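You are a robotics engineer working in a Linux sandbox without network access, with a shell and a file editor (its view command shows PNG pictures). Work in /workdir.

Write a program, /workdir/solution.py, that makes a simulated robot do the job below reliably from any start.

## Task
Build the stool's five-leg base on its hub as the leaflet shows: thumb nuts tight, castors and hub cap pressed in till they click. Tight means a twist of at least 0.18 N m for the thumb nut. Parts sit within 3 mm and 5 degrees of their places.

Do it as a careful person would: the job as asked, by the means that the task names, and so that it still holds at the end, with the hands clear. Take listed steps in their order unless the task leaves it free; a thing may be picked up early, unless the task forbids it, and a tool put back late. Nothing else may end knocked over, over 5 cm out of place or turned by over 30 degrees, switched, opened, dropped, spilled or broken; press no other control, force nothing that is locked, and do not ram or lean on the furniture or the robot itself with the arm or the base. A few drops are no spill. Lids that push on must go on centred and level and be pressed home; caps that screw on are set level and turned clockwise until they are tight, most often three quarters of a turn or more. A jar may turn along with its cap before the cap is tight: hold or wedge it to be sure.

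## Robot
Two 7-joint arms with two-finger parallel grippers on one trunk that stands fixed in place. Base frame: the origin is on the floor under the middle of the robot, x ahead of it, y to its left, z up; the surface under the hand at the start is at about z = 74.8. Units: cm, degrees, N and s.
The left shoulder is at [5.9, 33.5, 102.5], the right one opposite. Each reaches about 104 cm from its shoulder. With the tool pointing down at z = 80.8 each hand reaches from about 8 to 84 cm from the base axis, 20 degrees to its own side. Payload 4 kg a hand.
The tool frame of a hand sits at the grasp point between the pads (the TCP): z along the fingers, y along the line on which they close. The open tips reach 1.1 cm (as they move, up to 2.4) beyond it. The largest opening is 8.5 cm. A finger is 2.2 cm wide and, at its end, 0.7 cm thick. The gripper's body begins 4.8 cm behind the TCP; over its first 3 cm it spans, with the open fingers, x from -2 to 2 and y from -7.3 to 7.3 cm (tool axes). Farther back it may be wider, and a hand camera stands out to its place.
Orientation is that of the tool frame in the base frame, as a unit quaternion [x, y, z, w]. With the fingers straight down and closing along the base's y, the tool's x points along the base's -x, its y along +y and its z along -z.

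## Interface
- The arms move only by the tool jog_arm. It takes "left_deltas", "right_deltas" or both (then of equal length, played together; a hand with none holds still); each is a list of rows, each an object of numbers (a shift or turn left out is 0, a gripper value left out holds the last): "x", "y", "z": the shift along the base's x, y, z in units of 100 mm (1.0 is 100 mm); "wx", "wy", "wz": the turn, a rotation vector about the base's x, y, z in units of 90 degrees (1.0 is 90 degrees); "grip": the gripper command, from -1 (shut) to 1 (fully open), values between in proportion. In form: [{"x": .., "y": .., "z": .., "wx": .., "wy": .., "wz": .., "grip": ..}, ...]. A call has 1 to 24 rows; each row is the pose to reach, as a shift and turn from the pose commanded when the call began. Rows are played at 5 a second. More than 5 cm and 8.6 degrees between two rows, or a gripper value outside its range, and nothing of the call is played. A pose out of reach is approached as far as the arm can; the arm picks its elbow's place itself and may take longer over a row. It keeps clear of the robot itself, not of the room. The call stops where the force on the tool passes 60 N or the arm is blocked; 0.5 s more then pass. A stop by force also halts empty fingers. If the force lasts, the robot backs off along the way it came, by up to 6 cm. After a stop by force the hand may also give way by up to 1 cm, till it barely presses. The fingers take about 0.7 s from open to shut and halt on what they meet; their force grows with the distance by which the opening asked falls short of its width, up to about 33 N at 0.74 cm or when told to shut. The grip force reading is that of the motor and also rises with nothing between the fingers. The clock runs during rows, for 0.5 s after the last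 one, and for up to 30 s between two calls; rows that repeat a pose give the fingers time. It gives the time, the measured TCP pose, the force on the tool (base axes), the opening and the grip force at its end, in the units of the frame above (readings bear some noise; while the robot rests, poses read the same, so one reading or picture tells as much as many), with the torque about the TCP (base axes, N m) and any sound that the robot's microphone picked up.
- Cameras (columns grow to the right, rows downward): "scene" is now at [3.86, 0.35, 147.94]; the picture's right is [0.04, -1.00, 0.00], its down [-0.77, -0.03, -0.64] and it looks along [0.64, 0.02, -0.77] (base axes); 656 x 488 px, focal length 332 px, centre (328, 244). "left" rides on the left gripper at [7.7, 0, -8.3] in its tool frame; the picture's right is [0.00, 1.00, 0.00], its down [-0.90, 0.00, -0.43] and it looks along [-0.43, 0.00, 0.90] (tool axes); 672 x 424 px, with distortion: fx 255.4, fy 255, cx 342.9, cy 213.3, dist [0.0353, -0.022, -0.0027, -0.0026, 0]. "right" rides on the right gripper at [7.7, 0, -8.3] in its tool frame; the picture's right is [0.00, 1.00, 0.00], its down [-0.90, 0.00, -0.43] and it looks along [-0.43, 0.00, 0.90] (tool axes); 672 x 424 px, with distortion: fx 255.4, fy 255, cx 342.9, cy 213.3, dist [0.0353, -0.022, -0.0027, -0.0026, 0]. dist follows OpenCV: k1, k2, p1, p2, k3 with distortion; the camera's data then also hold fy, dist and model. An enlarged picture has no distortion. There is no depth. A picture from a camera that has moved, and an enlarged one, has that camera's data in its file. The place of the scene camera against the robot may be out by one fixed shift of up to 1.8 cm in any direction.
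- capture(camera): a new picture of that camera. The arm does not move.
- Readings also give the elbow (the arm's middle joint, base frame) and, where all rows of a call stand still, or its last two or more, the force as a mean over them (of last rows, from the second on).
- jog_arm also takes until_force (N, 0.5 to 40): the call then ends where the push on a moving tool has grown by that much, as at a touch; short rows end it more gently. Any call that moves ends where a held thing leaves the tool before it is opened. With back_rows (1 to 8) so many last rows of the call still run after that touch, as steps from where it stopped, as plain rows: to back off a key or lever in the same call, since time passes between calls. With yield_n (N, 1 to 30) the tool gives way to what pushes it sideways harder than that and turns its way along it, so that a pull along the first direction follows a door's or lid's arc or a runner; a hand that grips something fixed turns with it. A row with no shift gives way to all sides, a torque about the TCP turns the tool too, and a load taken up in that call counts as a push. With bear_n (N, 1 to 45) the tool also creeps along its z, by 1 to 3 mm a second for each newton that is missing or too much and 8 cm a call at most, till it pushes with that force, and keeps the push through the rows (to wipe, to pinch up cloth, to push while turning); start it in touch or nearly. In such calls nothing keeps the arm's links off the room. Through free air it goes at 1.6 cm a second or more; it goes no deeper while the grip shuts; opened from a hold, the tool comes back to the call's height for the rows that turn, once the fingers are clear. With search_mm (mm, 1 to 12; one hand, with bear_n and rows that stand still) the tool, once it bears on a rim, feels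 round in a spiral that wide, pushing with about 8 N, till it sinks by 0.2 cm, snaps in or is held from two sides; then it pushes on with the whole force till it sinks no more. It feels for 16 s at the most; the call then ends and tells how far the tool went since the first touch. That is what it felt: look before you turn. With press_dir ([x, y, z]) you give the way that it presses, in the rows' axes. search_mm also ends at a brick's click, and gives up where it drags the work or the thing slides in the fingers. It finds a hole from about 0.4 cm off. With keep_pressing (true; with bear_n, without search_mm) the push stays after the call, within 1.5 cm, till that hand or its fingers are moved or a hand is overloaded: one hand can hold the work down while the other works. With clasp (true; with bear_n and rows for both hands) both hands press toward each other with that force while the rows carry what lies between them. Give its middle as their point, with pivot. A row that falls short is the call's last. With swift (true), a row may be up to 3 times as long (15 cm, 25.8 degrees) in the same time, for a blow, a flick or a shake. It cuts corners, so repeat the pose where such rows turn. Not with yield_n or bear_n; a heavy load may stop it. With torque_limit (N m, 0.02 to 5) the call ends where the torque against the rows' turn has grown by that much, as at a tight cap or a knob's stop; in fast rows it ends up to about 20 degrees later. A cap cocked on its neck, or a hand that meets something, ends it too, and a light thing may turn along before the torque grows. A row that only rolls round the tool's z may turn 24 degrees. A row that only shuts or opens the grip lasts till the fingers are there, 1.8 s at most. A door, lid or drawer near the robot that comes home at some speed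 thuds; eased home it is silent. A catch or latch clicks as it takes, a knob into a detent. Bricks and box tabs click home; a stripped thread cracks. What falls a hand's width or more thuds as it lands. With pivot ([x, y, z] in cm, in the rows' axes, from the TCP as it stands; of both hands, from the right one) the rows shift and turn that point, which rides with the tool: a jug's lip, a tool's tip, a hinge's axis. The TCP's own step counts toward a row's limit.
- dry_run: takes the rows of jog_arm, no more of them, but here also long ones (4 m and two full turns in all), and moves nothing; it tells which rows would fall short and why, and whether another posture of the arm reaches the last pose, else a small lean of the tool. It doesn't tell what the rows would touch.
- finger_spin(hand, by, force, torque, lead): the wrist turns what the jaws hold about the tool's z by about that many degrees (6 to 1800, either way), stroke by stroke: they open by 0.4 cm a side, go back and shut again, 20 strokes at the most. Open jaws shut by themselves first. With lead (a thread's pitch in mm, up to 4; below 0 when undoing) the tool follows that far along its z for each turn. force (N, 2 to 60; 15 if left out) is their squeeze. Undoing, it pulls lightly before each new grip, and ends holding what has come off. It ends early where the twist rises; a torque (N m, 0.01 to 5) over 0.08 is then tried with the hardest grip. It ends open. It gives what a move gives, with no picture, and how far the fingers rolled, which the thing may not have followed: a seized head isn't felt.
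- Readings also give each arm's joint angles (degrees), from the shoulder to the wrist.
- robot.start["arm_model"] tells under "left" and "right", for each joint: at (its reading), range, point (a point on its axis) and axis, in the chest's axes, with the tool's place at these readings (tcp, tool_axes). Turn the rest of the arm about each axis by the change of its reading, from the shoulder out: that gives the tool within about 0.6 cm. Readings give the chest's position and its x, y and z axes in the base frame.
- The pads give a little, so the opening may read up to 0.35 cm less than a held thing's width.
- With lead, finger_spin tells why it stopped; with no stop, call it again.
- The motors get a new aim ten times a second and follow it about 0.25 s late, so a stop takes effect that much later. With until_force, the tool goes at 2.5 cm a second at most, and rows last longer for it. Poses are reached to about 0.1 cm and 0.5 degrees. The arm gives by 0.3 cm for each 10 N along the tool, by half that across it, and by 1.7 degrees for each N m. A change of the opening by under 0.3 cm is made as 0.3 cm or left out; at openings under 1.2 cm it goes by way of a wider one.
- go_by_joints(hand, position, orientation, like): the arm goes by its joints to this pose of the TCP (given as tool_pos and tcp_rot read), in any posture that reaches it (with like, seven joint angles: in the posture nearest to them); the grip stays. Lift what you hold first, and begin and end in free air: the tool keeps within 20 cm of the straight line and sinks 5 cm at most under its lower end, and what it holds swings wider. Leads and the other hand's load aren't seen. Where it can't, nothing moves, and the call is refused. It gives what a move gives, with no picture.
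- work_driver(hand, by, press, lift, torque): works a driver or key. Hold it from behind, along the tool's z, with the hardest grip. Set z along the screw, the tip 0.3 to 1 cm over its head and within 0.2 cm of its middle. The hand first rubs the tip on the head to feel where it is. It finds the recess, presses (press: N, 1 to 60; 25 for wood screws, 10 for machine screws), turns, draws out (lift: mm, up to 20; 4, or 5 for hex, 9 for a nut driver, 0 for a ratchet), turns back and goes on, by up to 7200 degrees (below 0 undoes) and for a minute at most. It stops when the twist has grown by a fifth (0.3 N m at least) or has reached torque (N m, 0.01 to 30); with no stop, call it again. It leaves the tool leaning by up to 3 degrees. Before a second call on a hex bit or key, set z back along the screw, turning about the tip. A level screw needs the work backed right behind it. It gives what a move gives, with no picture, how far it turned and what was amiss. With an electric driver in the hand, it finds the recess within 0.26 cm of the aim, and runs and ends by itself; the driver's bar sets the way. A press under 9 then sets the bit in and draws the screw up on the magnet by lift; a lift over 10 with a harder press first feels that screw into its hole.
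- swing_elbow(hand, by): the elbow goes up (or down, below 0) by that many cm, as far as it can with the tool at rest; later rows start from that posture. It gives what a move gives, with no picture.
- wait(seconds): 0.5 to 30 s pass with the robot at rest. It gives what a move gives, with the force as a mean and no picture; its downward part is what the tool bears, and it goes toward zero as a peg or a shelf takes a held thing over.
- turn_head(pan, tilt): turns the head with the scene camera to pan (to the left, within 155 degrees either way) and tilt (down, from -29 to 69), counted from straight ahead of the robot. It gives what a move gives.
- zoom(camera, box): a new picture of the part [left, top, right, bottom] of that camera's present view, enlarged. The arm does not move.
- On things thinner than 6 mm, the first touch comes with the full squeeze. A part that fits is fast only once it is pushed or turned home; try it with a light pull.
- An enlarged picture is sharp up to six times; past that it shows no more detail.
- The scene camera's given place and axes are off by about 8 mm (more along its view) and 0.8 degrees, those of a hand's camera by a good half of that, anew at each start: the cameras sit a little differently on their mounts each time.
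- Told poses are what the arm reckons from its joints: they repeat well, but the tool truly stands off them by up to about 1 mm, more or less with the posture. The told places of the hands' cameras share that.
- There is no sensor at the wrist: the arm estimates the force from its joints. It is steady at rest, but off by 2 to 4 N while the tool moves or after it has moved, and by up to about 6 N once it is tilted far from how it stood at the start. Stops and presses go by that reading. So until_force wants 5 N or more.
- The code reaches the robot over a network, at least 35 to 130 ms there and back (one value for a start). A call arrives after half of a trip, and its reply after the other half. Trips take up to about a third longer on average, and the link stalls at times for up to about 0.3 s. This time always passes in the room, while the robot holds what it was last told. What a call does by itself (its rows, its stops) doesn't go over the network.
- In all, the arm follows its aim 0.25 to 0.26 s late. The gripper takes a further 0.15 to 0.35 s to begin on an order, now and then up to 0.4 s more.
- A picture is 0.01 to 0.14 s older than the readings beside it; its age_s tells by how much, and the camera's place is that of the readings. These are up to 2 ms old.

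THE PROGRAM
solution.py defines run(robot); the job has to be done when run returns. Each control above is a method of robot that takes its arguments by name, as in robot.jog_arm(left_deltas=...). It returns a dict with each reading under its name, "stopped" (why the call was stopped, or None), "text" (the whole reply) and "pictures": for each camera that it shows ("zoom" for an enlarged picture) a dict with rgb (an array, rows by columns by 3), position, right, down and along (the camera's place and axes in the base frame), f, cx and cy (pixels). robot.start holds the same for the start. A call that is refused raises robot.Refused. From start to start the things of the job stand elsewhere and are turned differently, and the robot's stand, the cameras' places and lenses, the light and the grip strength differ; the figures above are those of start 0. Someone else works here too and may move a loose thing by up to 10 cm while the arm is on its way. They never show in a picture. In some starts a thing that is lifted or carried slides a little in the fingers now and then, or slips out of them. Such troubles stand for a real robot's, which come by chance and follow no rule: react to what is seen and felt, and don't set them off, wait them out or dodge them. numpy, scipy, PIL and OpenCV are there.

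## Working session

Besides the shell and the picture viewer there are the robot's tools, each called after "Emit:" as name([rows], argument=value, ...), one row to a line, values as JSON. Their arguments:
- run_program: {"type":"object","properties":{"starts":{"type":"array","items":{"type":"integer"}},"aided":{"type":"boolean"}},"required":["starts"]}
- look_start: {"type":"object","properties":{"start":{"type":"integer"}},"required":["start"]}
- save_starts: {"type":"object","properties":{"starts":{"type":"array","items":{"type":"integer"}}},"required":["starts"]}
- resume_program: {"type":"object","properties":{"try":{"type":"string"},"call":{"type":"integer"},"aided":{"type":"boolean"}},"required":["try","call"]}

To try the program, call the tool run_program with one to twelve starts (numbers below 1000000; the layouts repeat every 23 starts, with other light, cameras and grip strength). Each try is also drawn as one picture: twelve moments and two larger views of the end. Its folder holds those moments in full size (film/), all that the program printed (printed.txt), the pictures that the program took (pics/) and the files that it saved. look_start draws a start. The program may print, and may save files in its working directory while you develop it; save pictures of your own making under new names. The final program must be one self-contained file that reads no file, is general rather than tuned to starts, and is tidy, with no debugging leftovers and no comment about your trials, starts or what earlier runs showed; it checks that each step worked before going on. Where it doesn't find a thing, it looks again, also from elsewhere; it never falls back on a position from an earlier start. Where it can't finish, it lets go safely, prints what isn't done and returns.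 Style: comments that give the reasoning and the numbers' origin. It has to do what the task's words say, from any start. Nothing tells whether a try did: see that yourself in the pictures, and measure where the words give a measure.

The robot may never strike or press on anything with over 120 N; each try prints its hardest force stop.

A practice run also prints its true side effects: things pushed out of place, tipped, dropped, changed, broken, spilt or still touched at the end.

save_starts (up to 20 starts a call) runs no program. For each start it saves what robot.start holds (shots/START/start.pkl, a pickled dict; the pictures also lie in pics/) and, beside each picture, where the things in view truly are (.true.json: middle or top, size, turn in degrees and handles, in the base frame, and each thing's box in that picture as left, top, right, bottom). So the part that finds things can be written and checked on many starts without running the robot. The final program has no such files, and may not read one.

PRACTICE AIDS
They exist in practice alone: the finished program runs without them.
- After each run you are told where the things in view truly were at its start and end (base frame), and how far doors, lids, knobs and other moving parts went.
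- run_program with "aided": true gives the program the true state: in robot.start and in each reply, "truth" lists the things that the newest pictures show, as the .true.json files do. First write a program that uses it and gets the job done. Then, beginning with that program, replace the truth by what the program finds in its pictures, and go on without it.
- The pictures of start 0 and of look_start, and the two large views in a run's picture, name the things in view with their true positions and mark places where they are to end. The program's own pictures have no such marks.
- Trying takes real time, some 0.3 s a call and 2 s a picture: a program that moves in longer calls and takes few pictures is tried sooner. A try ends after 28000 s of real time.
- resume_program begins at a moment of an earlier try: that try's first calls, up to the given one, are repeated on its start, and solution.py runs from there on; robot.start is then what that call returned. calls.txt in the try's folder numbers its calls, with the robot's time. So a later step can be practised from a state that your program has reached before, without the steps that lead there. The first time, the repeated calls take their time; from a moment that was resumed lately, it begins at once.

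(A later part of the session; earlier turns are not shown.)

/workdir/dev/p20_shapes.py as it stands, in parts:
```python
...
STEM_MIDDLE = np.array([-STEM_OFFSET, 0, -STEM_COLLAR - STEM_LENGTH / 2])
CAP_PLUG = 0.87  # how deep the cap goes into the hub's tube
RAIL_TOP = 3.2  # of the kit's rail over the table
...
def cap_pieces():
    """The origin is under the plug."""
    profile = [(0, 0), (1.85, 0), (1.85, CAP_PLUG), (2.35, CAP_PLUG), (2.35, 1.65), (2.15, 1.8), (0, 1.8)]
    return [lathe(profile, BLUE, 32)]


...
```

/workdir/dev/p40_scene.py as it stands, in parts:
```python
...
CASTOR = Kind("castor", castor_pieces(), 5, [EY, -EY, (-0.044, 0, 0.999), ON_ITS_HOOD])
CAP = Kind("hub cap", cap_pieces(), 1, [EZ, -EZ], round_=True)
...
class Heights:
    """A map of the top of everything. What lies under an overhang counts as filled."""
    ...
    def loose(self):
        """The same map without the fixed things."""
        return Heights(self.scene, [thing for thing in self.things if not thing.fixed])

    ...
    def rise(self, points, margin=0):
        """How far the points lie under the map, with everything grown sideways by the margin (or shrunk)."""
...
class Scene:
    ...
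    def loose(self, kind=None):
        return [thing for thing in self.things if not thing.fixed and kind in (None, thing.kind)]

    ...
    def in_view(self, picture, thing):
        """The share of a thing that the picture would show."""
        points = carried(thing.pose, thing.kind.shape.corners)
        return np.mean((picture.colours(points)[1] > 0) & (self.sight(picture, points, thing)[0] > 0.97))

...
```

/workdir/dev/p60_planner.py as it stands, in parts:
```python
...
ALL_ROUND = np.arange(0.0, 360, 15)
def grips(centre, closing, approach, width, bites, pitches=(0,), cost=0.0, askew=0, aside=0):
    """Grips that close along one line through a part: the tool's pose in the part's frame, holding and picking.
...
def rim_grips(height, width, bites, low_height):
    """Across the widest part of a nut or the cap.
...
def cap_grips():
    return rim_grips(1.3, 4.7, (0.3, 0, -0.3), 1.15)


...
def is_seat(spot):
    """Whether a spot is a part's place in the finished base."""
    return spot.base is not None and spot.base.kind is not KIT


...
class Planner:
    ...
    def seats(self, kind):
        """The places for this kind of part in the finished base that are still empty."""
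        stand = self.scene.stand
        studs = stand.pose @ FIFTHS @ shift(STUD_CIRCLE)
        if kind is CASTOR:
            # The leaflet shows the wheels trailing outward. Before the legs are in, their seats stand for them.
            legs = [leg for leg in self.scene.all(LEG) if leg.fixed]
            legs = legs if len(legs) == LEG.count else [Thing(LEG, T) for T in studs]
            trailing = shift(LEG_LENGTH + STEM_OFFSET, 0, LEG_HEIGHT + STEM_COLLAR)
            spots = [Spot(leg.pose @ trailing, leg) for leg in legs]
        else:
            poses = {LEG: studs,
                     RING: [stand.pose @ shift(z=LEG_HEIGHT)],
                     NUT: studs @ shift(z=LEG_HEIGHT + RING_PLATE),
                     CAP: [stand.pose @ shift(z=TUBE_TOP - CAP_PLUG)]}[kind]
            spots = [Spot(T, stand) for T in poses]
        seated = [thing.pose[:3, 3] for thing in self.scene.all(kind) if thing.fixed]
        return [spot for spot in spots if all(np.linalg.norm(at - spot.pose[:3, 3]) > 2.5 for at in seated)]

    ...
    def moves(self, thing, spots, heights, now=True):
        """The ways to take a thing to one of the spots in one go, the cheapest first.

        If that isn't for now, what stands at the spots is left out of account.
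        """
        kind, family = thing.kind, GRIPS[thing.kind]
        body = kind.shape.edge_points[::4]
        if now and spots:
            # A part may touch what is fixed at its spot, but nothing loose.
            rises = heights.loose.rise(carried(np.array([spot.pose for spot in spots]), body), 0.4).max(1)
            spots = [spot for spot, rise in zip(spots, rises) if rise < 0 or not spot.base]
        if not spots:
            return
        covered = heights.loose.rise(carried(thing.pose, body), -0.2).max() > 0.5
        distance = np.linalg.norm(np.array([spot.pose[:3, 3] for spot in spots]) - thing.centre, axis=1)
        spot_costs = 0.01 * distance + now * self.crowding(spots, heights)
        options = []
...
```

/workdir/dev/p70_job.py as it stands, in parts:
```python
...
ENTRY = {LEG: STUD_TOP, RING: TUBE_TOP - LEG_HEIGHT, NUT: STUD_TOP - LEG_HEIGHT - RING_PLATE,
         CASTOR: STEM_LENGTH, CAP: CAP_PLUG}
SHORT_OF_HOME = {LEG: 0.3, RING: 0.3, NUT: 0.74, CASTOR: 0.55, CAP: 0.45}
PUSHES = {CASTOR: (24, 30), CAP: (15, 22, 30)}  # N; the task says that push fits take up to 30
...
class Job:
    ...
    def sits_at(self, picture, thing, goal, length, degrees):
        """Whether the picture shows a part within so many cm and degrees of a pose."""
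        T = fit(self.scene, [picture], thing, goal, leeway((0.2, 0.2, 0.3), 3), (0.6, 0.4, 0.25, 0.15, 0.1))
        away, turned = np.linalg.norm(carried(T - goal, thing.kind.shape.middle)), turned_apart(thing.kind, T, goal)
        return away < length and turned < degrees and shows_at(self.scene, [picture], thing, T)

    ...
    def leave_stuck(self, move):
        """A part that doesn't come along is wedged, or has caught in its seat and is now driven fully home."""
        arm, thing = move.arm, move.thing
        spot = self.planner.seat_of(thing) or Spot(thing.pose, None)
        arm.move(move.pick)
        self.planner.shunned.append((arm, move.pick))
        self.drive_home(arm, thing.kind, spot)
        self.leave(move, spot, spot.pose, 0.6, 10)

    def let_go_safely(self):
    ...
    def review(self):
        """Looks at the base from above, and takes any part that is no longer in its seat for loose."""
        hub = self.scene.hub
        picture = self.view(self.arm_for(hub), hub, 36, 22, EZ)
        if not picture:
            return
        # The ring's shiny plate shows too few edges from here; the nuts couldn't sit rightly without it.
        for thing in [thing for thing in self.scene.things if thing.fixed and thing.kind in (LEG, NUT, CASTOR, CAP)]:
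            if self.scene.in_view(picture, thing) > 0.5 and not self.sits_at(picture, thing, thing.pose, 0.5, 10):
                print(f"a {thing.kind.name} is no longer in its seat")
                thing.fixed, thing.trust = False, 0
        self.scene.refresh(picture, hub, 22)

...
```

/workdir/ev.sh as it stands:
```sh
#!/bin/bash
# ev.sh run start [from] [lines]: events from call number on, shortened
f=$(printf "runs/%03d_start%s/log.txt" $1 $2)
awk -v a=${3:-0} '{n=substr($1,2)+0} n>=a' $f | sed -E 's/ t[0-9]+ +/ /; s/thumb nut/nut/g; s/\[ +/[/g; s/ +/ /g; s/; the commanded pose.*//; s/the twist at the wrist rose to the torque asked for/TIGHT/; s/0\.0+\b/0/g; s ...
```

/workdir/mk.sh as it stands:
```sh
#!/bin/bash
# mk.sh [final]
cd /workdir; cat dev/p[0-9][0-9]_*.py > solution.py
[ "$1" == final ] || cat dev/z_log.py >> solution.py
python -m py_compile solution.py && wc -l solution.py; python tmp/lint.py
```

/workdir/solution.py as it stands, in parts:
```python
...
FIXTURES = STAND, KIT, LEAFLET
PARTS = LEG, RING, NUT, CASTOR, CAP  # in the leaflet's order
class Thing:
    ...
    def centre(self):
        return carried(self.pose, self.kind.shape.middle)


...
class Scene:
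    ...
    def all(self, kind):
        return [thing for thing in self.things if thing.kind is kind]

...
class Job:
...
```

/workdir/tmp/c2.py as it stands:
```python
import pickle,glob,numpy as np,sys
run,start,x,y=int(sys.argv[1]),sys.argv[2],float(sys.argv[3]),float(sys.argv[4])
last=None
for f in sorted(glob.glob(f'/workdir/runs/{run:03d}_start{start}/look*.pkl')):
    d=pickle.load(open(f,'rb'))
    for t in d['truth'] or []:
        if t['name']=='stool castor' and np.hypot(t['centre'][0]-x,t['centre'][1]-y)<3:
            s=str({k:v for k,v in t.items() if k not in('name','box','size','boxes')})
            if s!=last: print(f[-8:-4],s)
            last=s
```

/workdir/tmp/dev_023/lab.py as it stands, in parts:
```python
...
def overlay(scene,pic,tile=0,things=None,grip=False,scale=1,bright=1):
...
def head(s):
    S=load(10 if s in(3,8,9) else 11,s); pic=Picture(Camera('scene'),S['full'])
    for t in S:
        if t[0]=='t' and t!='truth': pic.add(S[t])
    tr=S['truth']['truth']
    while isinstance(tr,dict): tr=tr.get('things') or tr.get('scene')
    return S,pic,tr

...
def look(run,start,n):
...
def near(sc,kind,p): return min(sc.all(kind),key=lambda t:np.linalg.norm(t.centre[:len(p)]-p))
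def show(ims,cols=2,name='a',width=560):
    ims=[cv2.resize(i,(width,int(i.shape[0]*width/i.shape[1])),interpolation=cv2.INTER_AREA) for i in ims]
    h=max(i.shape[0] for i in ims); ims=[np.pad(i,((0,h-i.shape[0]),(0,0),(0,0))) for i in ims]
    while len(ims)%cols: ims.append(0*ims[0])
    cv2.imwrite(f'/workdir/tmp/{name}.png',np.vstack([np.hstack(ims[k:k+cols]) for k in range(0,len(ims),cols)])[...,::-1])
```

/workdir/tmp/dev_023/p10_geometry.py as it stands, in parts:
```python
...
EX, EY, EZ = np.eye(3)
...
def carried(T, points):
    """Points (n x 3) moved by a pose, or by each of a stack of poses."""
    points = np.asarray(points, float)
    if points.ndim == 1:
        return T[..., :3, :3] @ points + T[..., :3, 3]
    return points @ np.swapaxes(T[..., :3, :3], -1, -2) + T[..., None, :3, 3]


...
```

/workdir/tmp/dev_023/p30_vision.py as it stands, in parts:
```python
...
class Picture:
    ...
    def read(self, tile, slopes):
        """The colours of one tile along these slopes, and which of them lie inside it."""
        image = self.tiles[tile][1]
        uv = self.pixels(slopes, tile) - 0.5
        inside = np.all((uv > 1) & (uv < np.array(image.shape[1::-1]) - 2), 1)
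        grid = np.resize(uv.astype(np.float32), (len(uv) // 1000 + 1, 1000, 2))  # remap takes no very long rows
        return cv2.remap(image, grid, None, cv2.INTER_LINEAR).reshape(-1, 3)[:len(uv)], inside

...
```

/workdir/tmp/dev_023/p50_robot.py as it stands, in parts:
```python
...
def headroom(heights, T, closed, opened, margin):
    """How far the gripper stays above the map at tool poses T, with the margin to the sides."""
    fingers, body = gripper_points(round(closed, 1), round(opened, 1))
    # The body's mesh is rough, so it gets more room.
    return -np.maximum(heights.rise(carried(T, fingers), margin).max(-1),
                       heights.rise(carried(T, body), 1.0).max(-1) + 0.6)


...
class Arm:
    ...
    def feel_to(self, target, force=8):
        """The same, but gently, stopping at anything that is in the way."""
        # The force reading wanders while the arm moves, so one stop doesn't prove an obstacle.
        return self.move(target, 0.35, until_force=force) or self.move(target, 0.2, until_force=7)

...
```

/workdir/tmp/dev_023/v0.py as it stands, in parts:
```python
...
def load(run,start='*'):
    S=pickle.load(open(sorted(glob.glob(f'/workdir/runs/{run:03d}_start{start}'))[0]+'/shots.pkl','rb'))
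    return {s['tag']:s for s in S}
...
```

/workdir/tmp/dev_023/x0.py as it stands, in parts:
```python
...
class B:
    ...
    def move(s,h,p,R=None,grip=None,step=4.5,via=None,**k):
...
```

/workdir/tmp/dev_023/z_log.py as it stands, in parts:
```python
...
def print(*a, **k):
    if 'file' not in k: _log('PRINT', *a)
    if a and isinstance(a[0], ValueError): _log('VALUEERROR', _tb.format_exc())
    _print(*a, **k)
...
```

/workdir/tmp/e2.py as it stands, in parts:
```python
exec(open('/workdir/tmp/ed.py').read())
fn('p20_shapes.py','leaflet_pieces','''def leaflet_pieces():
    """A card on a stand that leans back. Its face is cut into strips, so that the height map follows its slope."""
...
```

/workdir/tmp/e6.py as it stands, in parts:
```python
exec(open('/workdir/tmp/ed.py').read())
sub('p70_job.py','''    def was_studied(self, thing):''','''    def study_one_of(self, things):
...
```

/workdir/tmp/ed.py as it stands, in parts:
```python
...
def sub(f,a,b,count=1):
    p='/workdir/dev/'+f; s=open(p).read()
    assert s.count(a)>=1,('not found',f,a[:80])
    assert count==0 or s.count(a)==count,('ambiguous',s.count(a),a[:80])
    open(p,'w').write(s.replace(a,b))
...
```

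```bash
cd /workdir; cp -r dev tmp/dev_024; cat > tmp/c4.py <<'E'
exec(open('/workdir/dev/lab.py').read())
sc,pic,d=look(24,79,1044)
t=near(sc,CASTOR,(62,-23.3)); o=near(sc,CASTOR,(66,-19))
H=Heights(sc,[o])
for m in (0,0.2,0.4,0.6,0.8): print(m,H.rise(carried(t.pose,CASTOR.shape.edge_points[::4]),m).max())
print(headroom(H,d['tool'],4.4,6.4,0.2),headroom(H,d['tool'],4.4,6.4,0.6))
show([overlay(sc,pic,0,things=[t,o],scale=2,bright=1.5)],1,width=1000)
E
python tmp/c4.py; cat tmp/ed.py; grep -n "loose" dev/p[0-9]*.py | grep -v "scene.loose\|#" | cut -c1-170
```

```text
0 4.736587095067506
0.2 5.1505122659659435
0.4 5.404647397801881
0.6 5.7054744241690685
0.8 5.899252918612419
4.4322948828093445 4.4322948828093445
import re,sys
def sub(f,a,b,count=1):
    p='/workdir/dev/'+f; s=open(p).read()
    assert s.count(a)>=1,('not found',f,a[:80])
    assert count==0 or s.count(a)==count,('ambiguous',s.count(a),a[:80])
    open(p,'w').write(s.replace(a,b))
def fn(f,name,new):
    """replace a def (method or function) by name"""
    p='/workdir/dev/'+f; s=open(p).read()
    ms=list(re.finditer(r'^( *)def %s\(.*\n(?:(?:\1 +.*)?\n)*?(?=\n*(?:^ {0,%s}\S|\Z))'%(name,4 if new.startswith('    ') or not new else 0),s,re.M))
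    assert len(ms)==1,(name,len(ms))
    m=ms[0]; open(p,'w').write(s[:m.start()]+(new.rstrip('\n')+'\n' if new else '')+s[m.end()+(0 if new else 1):])
dev/p40_scene.py:119:    def loose(self):
dev/p40_scene.py:166:    def loose(self, kind=None):
dev/p40_scene.py:387:        """Gives a loose thing the pose that best explains pictures from several sides."""
dev/p40_scene.py:411:        """Fits a loose thing anew, or forgets it if the picture shows that it isn't there."""
dev/p40_scene.py:442:        """Brings what is known of the loose things within the radius up to date."""
dev/p40_scene.py:444:        for thing in sorted(self.loose(), key=lambda thing: np.linalg.norm(thing.centre - picture.eye)):
dev/p60_planner.py:178:        """The empty seat that a loose part is at, or None."""
dev/p60_planner.py:211:        """Whether a loose part should be cleared away before more is built. The ring is taken from above."""
dev/p60_planner.py:303:        others = [thing for thing in heights.loose.things if thing.kind is not RING]
dev/p60_planner.py:320:            rises = heights.loose.rise(carried(np.array([spot.pose for spot in spots]), body), 0.4).max(1)
dev/p60_planner.py:324:        covered = heights.loose.rise(carried(thing.pose, body), -0.2).max() > 0.5
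dev/p60_planner.py:412:        """A move that takes away a loose thing which keeps one of the things from being taken, or from its spot."""
dev/p70_job.py:222:        """The loose thing that stands for this one after a new look, or None."""
dev/p70_job.py:474:        """Looks at the base from above, and takes any part that is no longer in its seat for loose."""
dev/p70_job.py:501:        if self.study_one_of(thing for thing in loose if thing.trust < DOUBTFUL):
dev/p70_job.py:506:            if self.study_one_of(thing for thing in loose if thing.kind is kind or self.planner.is_clutter(thing)):
```

View /workdir/tmp/a.png

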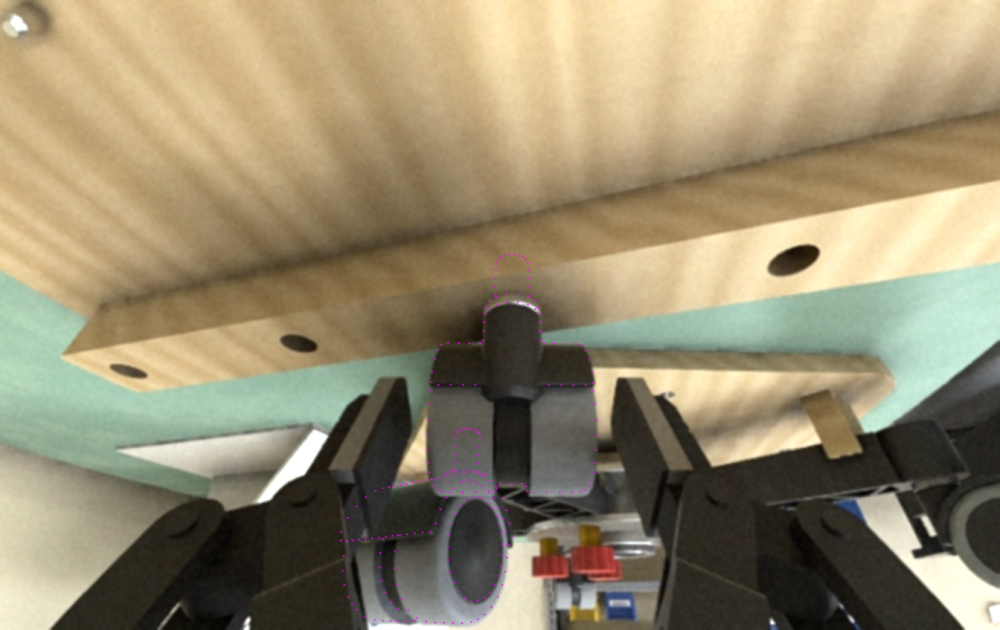

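```bash
cd /workdir; cat > tmp/e1.py <<'E'
exec(open('/workdir/tmp/ed.py').read())
sub('p40_scene.py','''    def loose(self):
        """The same map without the fixed things."""
        return Heights(self.scene, [thing for thing in self.things if not thing.fixed])
''','''    def unsteady(self):
        """The same map with only what a touch would move: loose things, and castors, which swivel in their seats."""
        return Heights(self.scene, [thing for thing in self.things if not thing.fixed or thing.kind is CASTOR])
''')
sub('p60_planner.py','heights.loose','heights.unsteady',3)
sub('p60_planner.py','# A part may touch what is fixed at its spot, but nothing loose.','# A part may touch what is firm at its spot, but nothing else.')
sub('p20_shapes.py','CAP_PLUG = 0.87  # how deep the cap goes into the hub\'s tube','CAP_DEPTH = 0.64  # how deep the cap goes into the hub\'s tube')
sub('p20_shapes.py','(1.85, CAP_PLUG), (2.35, CAP_PLUG)','(1.85, 0.87), (2.35, 0.87)')
sub('p60_planner.py','TUBE_TOP - CAP_PLUG','TUBE_TOP - CAP_DEPTH')
sub('p70_job.py','CAP: CAP_PLUG}','CAP: CAP_DEPTH}')
sub('p70_job.py','CASTOR: 0.55, CAP: 0.45}','CASTOR: 0.55, CAP: 0.25}')
sub('p60_planner.py','''    return rim_grips(1.3, 4.7, (0.3, 0, -0.3), 1.15)
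''','''    yield from rim_grips(1.3, 4.7, (0.3, 0), 1.15)
    # With less of a bite, pads that come straight at its flat side would miss the rim.
    yield from grips((0, 0, 1.3), EY, -EZ, 4.7, (-0.3,), ALL_ROUND[2:11], 0.8)
''')
sub('p70_job.py','''        arm.move(move.pick)
        self.planner.shunned.append((arm, move.pick))
''','''        arm.move(move.pick)
        if thing.kind is CASTOR and is_seat(spot):
            arm.feel_to(spot.pose @ move.hold)  # it may have been swivelled by a touch
        self.planner.shunned.append((arm, move.pick))
''')
sub('p70_job.py','''            if self.scene.in_view(picture, thing) > 0.5 and not self.sits_at(picture, thing, thing.pose, 0.5, 10):
''','''            # A castor's turn is seen to about 2 degrees from here, so 3 keep it within the task's 5.
            limits = 0.5, 3 if thing.kind is CASTOR else 10
            if self.scene.in_view(picture, thing) > 0.5 and not self.sits_at(picture, thing, thing.pose, *limits):
''')
E
python tmp/e1.py; ./mk.sh; sed -n '/def sits_at/,/^$/p' dev/p70_job.py; sed -n '/^def turned_apart/,/^$/p;/^def are_near/,/^$/p' dev/p*.py
```

```text
2493 solution.py
unused local self lying
unused local self lift
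unused local self lower
unused local self drive_home
unused local self let_go
unused local self attempt
    def sits_at(self, picture, thing, goal, length, degrees):
        """Whether the picture shows a part within so many cm and degrees of a pose."""
        T = fit(self.scene, [picture], thing, goal, leeway((0.2, 0.2, 0.3), 3), (0.6, 0.4, 0.25, 0.15, 0.1))
        away, turned = np.linalg.norm(carried(T - goal, thing.kind.shape.middle)), turned_apart(thing.kind, T, goal)
        return away < length and turned < degrees and shows_at(self.scene, [picture], thing, T)

def are_near(poses, T, length, degrees):
    """Whether a pose, or each of a stack, is within so many cm and degrees of T."""
    distance = np.linalg.norm(poses[..., :3, 3] - T[:3, 3], axis=-1)
    trace = np.sum(poses[..., :3, :3] * T[:3, :3], (-1, -2))
    return (distance < length) & (trace > 1 + 2 * np.cos(np.radians(degrees)))

def turned_apart(kind, poses, T):
    """By how many degrees poses of a kind differ from T in a way that matters."""
    if kind.round:
        return angle_between(poses[..., :3, 2], T[:3, 2])
    return np.linalg.norm(step_of(inverse(T) @ poses)[..., 3:], axis=-1)
```

```bash
cd /workdir; ls dev tmp | tr '\n' ' '; echo; grep -n "^108[3-9]" runs/024_start79/calls.txt | cut -c1-200; grep -E "^108[3-9]" runs/024_start79/calls.log | cut -c1-100; head -3 runs/024_start79/calls.txt | cut -c1-200; sed -n '/^class Thing/,/^class /p' dev/p*.py | head -40; sed -n '/^class Scene/,/def hub/p' dev/p40_scene.py
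```

```text
dev: fit0.py k0.py lab.py models0.py p00_head.py p10_geometry.py p20_shapes.py p30_vision.py p40_scene.py p50_robot.py p60_planner.py p70_job.py v0.py x0.py x1.py x2.py z_log.py  tmp: a.png a.py b.png b.py c.png c1.py c2.py c3.py c4.py c5.py cal4.pkl calls.log cols.pkl dev_014 dev_018 dev_021 dev_022 dev_023 dev_024 e.py e1.py e10.py e11.py e12.py e2.py e3.py e4.py e5.py e6.py ed.py endpics.py h0_left0.png h0_left1.png h0_left2.png h0_right0.png h0_right1.png h0_right2.png h0_right3.png h0_right4.png h0_right5.png h10_left0.png h10_left1.png h10_left2.png h10_right0.png h10_right1.png h10_right2.png h10_right3.png h10_right4.png h10_right5.png h11_left0.png h11_left1.png h11_left2.png h11_right0.png h11_right1.png h11_right2.png h11_right3.png h11_right4.png h11_right5.png h1_left0.png h1_left1.png h1_left2.png h1_right0.png h1_right1.png h1_right2.png h1_right3.png h1_right4.png h1_right5.png h2_left0.png h2_left1.png h2_left2.png h2_right0.png h2_right1.png h2_right2.png h2_right3.png h2_right4.png h2_right5.png h4_left0.png h4_left1.png h4_left2.png h4_right0.png h4_right1.png h4_right2.png h4_right3.png h4_right4.png h4_right5.png h5_left0.png h5_left1.png h5_left2.png h5_right0.png h5_right1.png h5_right2.png h5_right3.png h5_right4.png h5_right5.png h6_left0.png h6_left1.png h6_left2.png h6_right0.png h6_right1.png h6_right2.png h6_right3.png h6_right4.png h6_right5.png h7_left0.png h7_left1.png h7_left2.png h7_right0.png h7_right1.png h7_right2.png h7_right3.png k1.py k2.py k3.py k4.py k5.py k6.py k7.py k8.py k9.py kitres.npy lint.py log.txt m1.py o1.txt o2.txt p10_new.py prof q1.py q2.py q3.py s1.py s2.py s3.py s4.py s5.py stuck1.pkl stuck101.pkl stuck104.pkl stuck107.pkl stuck108.pkl stuck109.pkl stuck110.pkl stuck111.pkl stuck114.pkl stuck118.pkl stuck119.pkl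 stuck123.pkl stuck127.pkl stuck13.pkl stuck2.pkl stuck22.pkl stuck26.pkl stuck38.pkl stuck4.pkl stuck9.pkl sv0.pkl sv1.pkl sv10.pkl sv11.pkl sv2.pkl sv3.pkl sv4.pkl sv5.pkl sv6.pkl sv7.pkl sv8.pkl sv9.pkl t.py t1.py t10.py t10a.txt t11.py t12.py t13.py t14.py t2.py t3.py t4.py t5.py t6.py t7.py t8.py t9.py top0.png top1.png top10.png top11.png top2.png top3.png top4.png top5.png top6.png top7.png top8.png top9.png v1.py v2.py v3.py v4.py 
1083:1083 2715.9 s zoom
1084:1084 2720.2 s jog_arm
1085:1085 2723.6 s jog_arm
1086:1086 2723.7 s capture
1087:1087 2723.7 s zoom
1088:1088 2724.8 s dry_run
1089:1089 2724.8 s dry_run
1083 t2716 zoom   {'camera': 'right'}  {'2.35 times; it has an f, cx and cy of its own': ''}
1084 t2720 jog_arm right 14  p[67.46, -0.96, 95.91] F[-0.9, -1.1, 0.2] T[0.18, 0.07, -0.09] w5.28 q[
1085 t2724 jog_arm right 14  p[60.09, -1.5, 102.86] F[-1.7, -0.1, 0.4] T[0.06, -0.14, -0.16] w5.28 q
1086 t2724 capture   {'camera': 'right'}  {'taken': ''}
1087 t2724 zoom   {'camera': 'right'}  {'1.33 times; it has an f, cx and cy of its own': ''}
1088 t2724 dry_run right 12   {'right hand would fall short': 'row 6, 7, 8 (row 6: joint 4 at its en
1089 t2724 dry_run right 6   {'right hand would fall short': 'row 6 (row 6: joint 4 at its end (1 is
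1 1.1 s turn_head
2 4.3 s jog_arm
3 7.6 s jog_arm
class Thing:
    def __init__(self, kind, T):
        self.kind, self.pose = kind, T
        self.fixed = kind in FIXTURES  # also true of a part once it is in its seat
        self.score = self.colour = self.edges = 0.0  # how well it explains the picture that it was found in
        self.trust = 0.0  # in its pose: the share of its edges that a hand's camera found, or half that of the head's
        self.seen_in = 0  # the number of the last picture that showed it there
        self.known = False  # whether its pose was found from several sides

    @property
    def likely(self):
        """Whether it explains the picture at all. Its colour counts up to 3, and its edges up to 1."""
        return self.score > 0 and self.colour > 0.2 and self.colour / 3 + self.edges > 0.6

    @property
    def centre(self):
        return carried(self.pose, self.kind.shape.middle)


class Heights:
class Scene:
    def __init__(self, bearing):
        self.bearing = bearing  # the heading from the robot to the work
        # The task's figure for the height, and the area in reach, serve till the table has been seen.
        self.table_height = 74.5
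        self.table = np.array([(30, -55), (85, -55), (85, 55), (30, 55)]) @ turn(EZ, bearing)[:2, :2].T
        self.things = []
        self.ground = Heights(self, [])  # what loose things can lie on

    @property
    def facing(self):
        """The heading from the table's front edge to its back."""
        return self.bearing + wrapped(heading(self.table[1] - self.table[0]) - self.bearing, 90)

    @property
    def middle(self):
        return np.array([*self.table.mean(0), self.table_height])

    @property
    def stand(self):
        return self.all(STAND)[0]

    @property
    def hub(self):
```

```bash
cd /workdir; cat > tmp/mkresume.py <<'E'
# mkresume.py run start call [extra.py]: DEV build that takes its knowledge from a logged try
import sys,glob,pickle,base64,subprocess
run,start,n=int(sys.argv[1]),sys.argv[2],int(sys.argv[3])
fs=sorted(glob.glob(f'/workdir/runs/{run:03d}_start{start}/look*.pkl'))
before=[f for f in fs if int(f[-8:-4])<=n]; after=[f for f in fs if int(f[-8:-4])>n]
S={}
for f in before[::-1]:
    d=pickle.load(open(f,'rb'))
    if d['cam'] not in S: S[d['cam']]=(d['mount'].tolist(),d['offset'].tolist())
    if len(S)==3: break
d=pickle.load(open(after[0] if after else before[-1],'rb'))
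st=dict(cams=S,things=[(a,b.tolist(),bool(c),float(e)) for a,b,c,e in d['things']],table=d['table'].tolist(),h=float(d['h']))
subprocess.run('/workdir/mk.sh >/dev/null',shell=True)
open('/workdir/solution.py','a').write('''
_S=%r
def _ready(self, pan):
    sc=self.scene; K={k.name:k for k in FIXTURES+PARTS}
    sc.table,sc.table_height=np.array(_S['table']),_S['h']
    for name,T,fixed,e in _S['things']:
        t=Thing(K[name],np.array(T)); t.fixed=fixed; t.trust=t.edges=e; sc.things.append(t)
    sc.ground=Heights(sc,[t for t in sc.things if t.fixed])
    self.head.mount=np.array(_S['cams']['scene'][0])
    for a in self.arms:
        if a.name in _S['cams']: a.camera.mount,a.offset=map(np.array,_S['cams'][a.name])
    _first(self)
def _first(self): pass
Job.get_ready=_ready
'''%st + (open(sys.argv[4]).read() if len(sys.argv)>4 else ''))
E
cat > tmp/x_extra.py <<'E'
def _first(self):
    t=min(self.scene.all(CASTOR),key=lambda t:np.linalg.norm(t.centre[:2]-(66,-19)))
    t.fixed,t.trust=False,0.5
E
python tmp/mkresume.py 24 79 1083 tmp/x_extra.py; tail -5 solution.py | cut -c1-100
```

```text
def _first(self): pass
Job.get_ready=_ready
def _first(self):
    t=min(self.scene.all(CASTOR),key=lambda t:np.linalg.norm(t.centre[:2]-(66,-19)))
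    t.fixed,t.trust=False,0.5
```

Emit:
resume_program(try="024_start79", call=1083, aided=true)

```text
start 79: the program ran to its end; ended at 2862 s after 83 calls; force stops 0; side effects: none; picture: runs/025_start79/film.png
truly, at the start (base frame, cm): stool leg middle [43.3, 27.9, 75.2], turned -90.0 degrees; stool leg middle [50.2, 33.9, 75.2], turned -102.0 degrees; stool leg middle [54.6, 19.3, 75.2], turned -3.0 degrees; stool leg middle [62.6, 32.2, 75.2], turned 73.0 degrees; stool leg middle [82.7, 39.7, 75.2], turned 8.0 degrees; clamp ring middle [51.6, -35.9, 76.2], turned -64.0 degrees; thumb nut middle [47.7, -15.7, 75.2], turned 152.0 degrees; stool castor middle [49.7, 7.5, 77.4], turned 104.0 degrees; thumb nut middle [70.5, -14.1, 75.2], turned 107.0 degrees; stool castor middle [67.2, -37.4, 77.0], turned 34.0 degrees; thumb nut middle [81.4, -22.3, 75.2], turned -88.0 degrees; stool castor middle [58.5, -9.2, 77.4], turned 53.0 degrees; thumb nut middle [86.2, -35.5, 75.2], turned 37.0 degrees; stool castor middle [48.9, -1.9, 77.4], turned -152.0 degrees; thumb nut middle [67.3, -28.9, 76.0], turned 160.0 degrees; stool castor middle [67.6, -20.9, 76.9], turned -116.0 degrees
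truly, at the end (base frame, cm): stool leg middle [50.7, -7.2, 78.8], turned -144.0 degrees; stool leg middle [50.7, 6.2, 78.8], turned 144.0 degrees; stool leg middle [63.6, 10.4, 78.8], turned 72.0 degrees; stool leg middle [63.6, -11.4, 78.8], turned -72.0 degrees; stool leg middle [71.6, -0.5, 78.8], turned 0.0 degrees; clamp ring middle [60.0, -0.5, 80.6], turned -162.0 degrees; thumb nut middle [61.6, 4.5, 81.6], turned -79.0 degrees; stool castor middle [44.1, 11.0, 81.4], turned 144.0 degrees; thumb nut middle [55.8, -3.5, 81.6], turned 176.0 degrees; stool castor middle [79.7, -0.5, 81.4], turned 0.0 degrees; thumb nut middle [55.8, 2.6, 81.6], turned -64.0 degrees; stool castor middle [66.1, 18.1, 81.4], turned 72.0 degrees; thumb nut middle [65.2, -0.5, 81.6], turned -73.0 degrees; stool castor middle [44.1, -11.9, 81.4], turned -144.0 degrees; thumb nut middle [61.6, -5.4, 81.6], turned -126.0 degrees; stool castor middle [66.1, -19.0, 81.4], turned -71.0 degrees
The base is built.
```

```bash
cd /workdir; ./ev.sh 25 79 0 30 170 | grep -v "true\[.*review"; grep -E "bear_n|until" runs/025_start79/calls.log | cut -c1-160
```

```text
#0 inspect right castor[66.1 -19.1 81.5]/0 e0.50 -> leg[66. -19. 83.] c0 w4.4+2.0 lean 0/0
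#7 study castor[66.2 -19.1 81.6]/3 e0.83
#18 cross 3 castor[66.3 -19.1 81.6]/1 e0.76 [-0.01 0.01 1. ] true[-0.14 0.12 -0.06]/0
#18 inspect right castor[66.3 -19.1 81.6]/1 e0.76 -> leg[66. -19. 83.] c0 w4.4+2.0 lean 1/0
#20 short row 4, 5, 6, 7 (row 4: joint 7 at its end (1 is at the shoulder); short by 0.5 cm and 115.0 degrees; another posture of the arm reaches the last pose)
#21 short row 4, 5, 6 (row 4: joint 7 at its end (1 is at the shoulder); short by 0.5 cm and 115.0 degrees; another posture of the arm reaches the last pose)
#21 inspect right castor[66.3 -19.1 81.6]/1 e0.76 -> leg[66. -19. 83.] c0.8 w4.4+2.0 lean 1/0
#27 TRANSFER right castor[66.3 -19.1 81.6]/1 e0.76 -> leg[66. -19. 83.] c-0.7 w4.4+2.0 lean 1/0
#33 between True e0.80 [0.04 -0.07 0.02] 2.8 true[-0.12 0.09 -0.05]/0
#36 lift stuck [-2.4, -0.2, -0.1]
#38 heard pop
#39 heard snap
#44 sits True e0.85 [0.03 0 0.07] 1.8 true[-0.08 0.22 -0.06]/0
#44 review
#49 sits True e0.86 [0.05 -0.03 0.05] 0.3 true[0.03 0 -0.01]/0
#49 sits True e0.78 [-0.03 -0.05 0.01] 0.3 true[-0.08 -0.01 -0.01]/0
#49 sits True e0.88 [0.08 -0.06 0.08] 1.9 true[0.09 -0.03 -0.01]/0
#49 sits True e0.79 [0.08 0.03 -0.01] 0.3 true[-0.02 -0.02 -0.01]/0
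#49 sits True e0.86 [0.02 -0.03 -0.06] 0.4 true[-0.07 0.04 -0.01]/0
#49 sits True e0.84 [-0.01 -0.03 -0.07] 0.7 true[-0.06 0.06 -0.01]/0
#49 sits True e0.85 [-0.04 -0.02 -0.09] 1.5 true[-0.04 0.05 -0.01]/0
#49 sits True e0.87 [0.03 0.03 -0.07] 0.5 true[-0.05 0.05 -0.01]/0
#49 sits True e0.90 [0.06 -0.02 -0.08] 0.8 true[-0.06 -0.01 -0.01]/0
#49 sits True e0.55 [-0.02 -0.01 -0.01] 1.2 true[0.01 -0.05 -0.06]/0
#49 sits True e0.82 [0.07 -0.02 0.04] 0.5 true[0 -0.15 -0.06]/0
#49 sits True e0.78 [0.09 0.01 0.08] 0.9 true[-0.06 -0.04 -0.06]/0
#49 sits True e0.84 [0.08 0.03 0 ] 0.8 true[-0.08 0.22 -0.06]/0
#49 inspect right hub cap[75.1 -42. 75.7]/0 e0.85 -> hub[60 0 81.] c1.2 w4.7+2.0 lean 0/0
#55 TRANSFER right hub cap[75.1 -41.9 75.7]/0 e0.90 -> hub[60 0 81.] c-0.3 w4.7+2.0 lean 0/0
#61 between True e0.95 [0.03 -0.07 0.1 ] 0.9 
30 t2772 jog_arm right 22 {'until_force': 8} p[66.2, -18.97, 83.92] F[-2.0, 0.2, 0.4] T[0.03, -0.28, 0.03] w6.4 q[20, 53, 16, 63, -15, 66, -71]  
35 t2776 jog_arm right 5 {'until_force': 11} p[66.23, -18.97, 84.02] F[-2.1, 0.1, 0.0] T[0.06, -0.32, -0.04] w4.44 q[20, 53, 16, 63, -15, 66, -71] stopped in ro
36 t2777 jog_arm right 8 {'until_force': 7} p[66.23, -18.97, 84.02] F[-2.4, -0.2, -0.1] T[0.15, -0.29, -0.06] w4.44 q[20, 53, 16, 63, -15, 66, -71] stopped in r
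38 t2779 jog_arm right 2 {'until_force': 8} p[66.07, -18.88, 84.0] F[-1.7, -0.3, 1.6] T[0.11, -0.38, -0.04] w4.4 q[21, 52, 18, 64, -15, 66, -76]  {'heard': 'pop
39 t2781 jog_arm right 7 {'bear_n': 30, 'press_dir': [0, 0, -1]} p[66.11, -18.89, 83.98] F[-10.9, -2.9, 29.6] T[0.01, 0.13, 0.2] w4.4 q[21, 52, 18, 64, -15, 65,
58 t2817 jog_arm right 22 {'until_force': 8} p[75.11, -41.92, 77.87] F[-1.3, 0.3, 0.3] T[0.04, -0.08, -0.15] w6.68 q[-4, 69, 12, 37, -12, 74, -44]  
63 t2822 jog_arm right 5 {'until_force': 11} p[75.16, -41.96, 79.49] F[-0.6, -0.5, -1.2] T[0.14, 0.06, -0.26] w4.68 q[-4, 68, 12, 36, -12, 77, -44]  
67 t2829 jog_arm right 5 {'until_force': 8} p[60.12, -0.45, 85.17] F[-1.4, -1.1, -0.1] T[0.24, -0.17, -0.01] w4.68 q[37, 54, 14, 58, -11, 69, -85]  
69 t2832 jog_arm right 9 {'until_force': 6} p[60.08, -0.44, 84.2] F[-2.7, -0.8, 2.2] T[0.06, -0.33, 0.03] w4.68 q[37, 54, 14, 59, -11, 68, -84] stopped in row 9
70 t2834 jog_arm right 7 {'bear_n': 15, 'press_dir': [0, 0, -1]} p[60.06, -0.5, 84.07] F[-6.4, -4.8, 15.1] T[-0.01, -0.03, 0.02] w4.68 q[37, 54, 14, 58, -11, 68
```

```bash
cd /workdir; grep -E "^(104[4-9]) " runs/024_start79/calls.log | cut -c1-330; grep -E "^(3[4-9]|40) " runs/025_start79/calls.log | cut -c1-330;  grep -c pop runs/02[1-4]_start*/log.txt | grep -v ":0"; python tmp/c2.py 25 79 66 -19
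```

```text
1044 t2658 zoom   {'camera': 'right'}  {'2.06 times; it has an f, cx and cy of its own': ''}
1045 t2660 jog_arm right 1  grip 0.0 p[61.9, -23.84, 80.92] F[-3.4, -0.7, 2.2] T[0.06, -0.26, -0.09] w4.4 q[-11, 48, -10, 89, -30, 42, -78]  
1046 t2662 jog_arm right 5 {'until_force': 11} p[61.93, -23.86, 82.37] F[-2.4, 0.7, 0.9] T[-0.11, -0.13, -0.24] w4.4 q[-11, 46, -9, 89, -30, 44, -79]  
1047 t2665 jog_arm right 11  p[77.01, -24.18, 84.83] F[-2.5, 0.7, 0.8] T[-0.12, -0.12, -0.17] w4.4 q[-6, 57, -3, 59, -31, 54, -99]  
1048 t2665 capture   {'camera': 'right'}  {'taken': ''}
1049 t2665 zoom   {'camera': 'right'}  {'1.54 times; it has an f, cx and cy of its own': ''}
34 t2775 jog_arm right 1  grip 0.0 p[66.23, -18.97, 84.02] F[-2.1, 0.0, 0.0] T[0.08, -0.33, -0.04] w4.44 q[20, 53, 16, 63, -15, 66, -71]  
35 t2776 jog_arm right 5 {'until_force': 11} p[66.23, -18.97, 84.02] F[-2.1, 0.1, 0.0] T[0.06, -0.32, -0.04] w4.44 q[20, 53, 16, 63, -15, 66, -71] stopped in row 4 (right hand): the force on the tool changed by as much as was asked; the commanded pose now lies on the row's line, as far along as the tool got 
36 t2777 jog_arm right 8 {'until_force': 7} p[66.23, -18.97, 84.02] F[-2.4, -0.2, -0.1] T[0.15, -0.29, -0.06] w4.44 q[20, 53, 16, 63, -15, 66, -71] stopped in row 4 (right hand): the force on the tool changed by as much as was asked; the commanded pose now lies on the row's line, as far along as the tool got 
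37 t2778 jog_arm right 1  p[66.23, -18.97, 84.02] F[-2.5, -0.1, -0.1] T[0.08, -0.32, -0.06] w4.44 q[20, 53, 16, 63, -15, 66, -71]  
38 t2779 jog_arm right 2 {'until_force': 8} p[66.07, -18.88, 84.0] F[-1.7, -0.3, 1.6] T[0.11, -0.38, -0.04] w4.4 q[21, 52, 18, 64, -15, 66, -76]  {'heard': 'pop'}
39 t2781 jog_arm right 7 {'bear_n': 30, 'press_dir': [0, 0, -1]} p[66.11, -18.89, 83.98] F[-10.9, -2.9, 29.6] T[0.01, 0.13, 0.2] w4.4 q[21, 52, 18, 64, -15, 65, -75]  {'heard': 'snap'}
40 t2782 jog_arm right 1  p[66.11, -18.89, 83.98] F[-5.8, -1.1, 16.3] T[-0.11, -0.1, 0.29] w4.4 q[21, 52, 18, 64, -15, 65, -75]  
runs/022_start56/log.txt:1
0007 {'centre': [66.2, -19.1, 81.5], 'yaw': -68.0, 'tilt': 0, 'foot_top_z': [78.0, 84.9]}
0044 {'centre': [66.1, -19.0, 81.4], 'yaw': -71.0, 'tilt': 0, 'foot_top_z': [78.0, 84.9]}
```

```bash
cd /workdir; ./mk.sh | head -1
```

```text
2493 solution.py
Exception ignored on flushing sys.stdout:
BrokenPipeError: [Errno 32] Broken pipe
```

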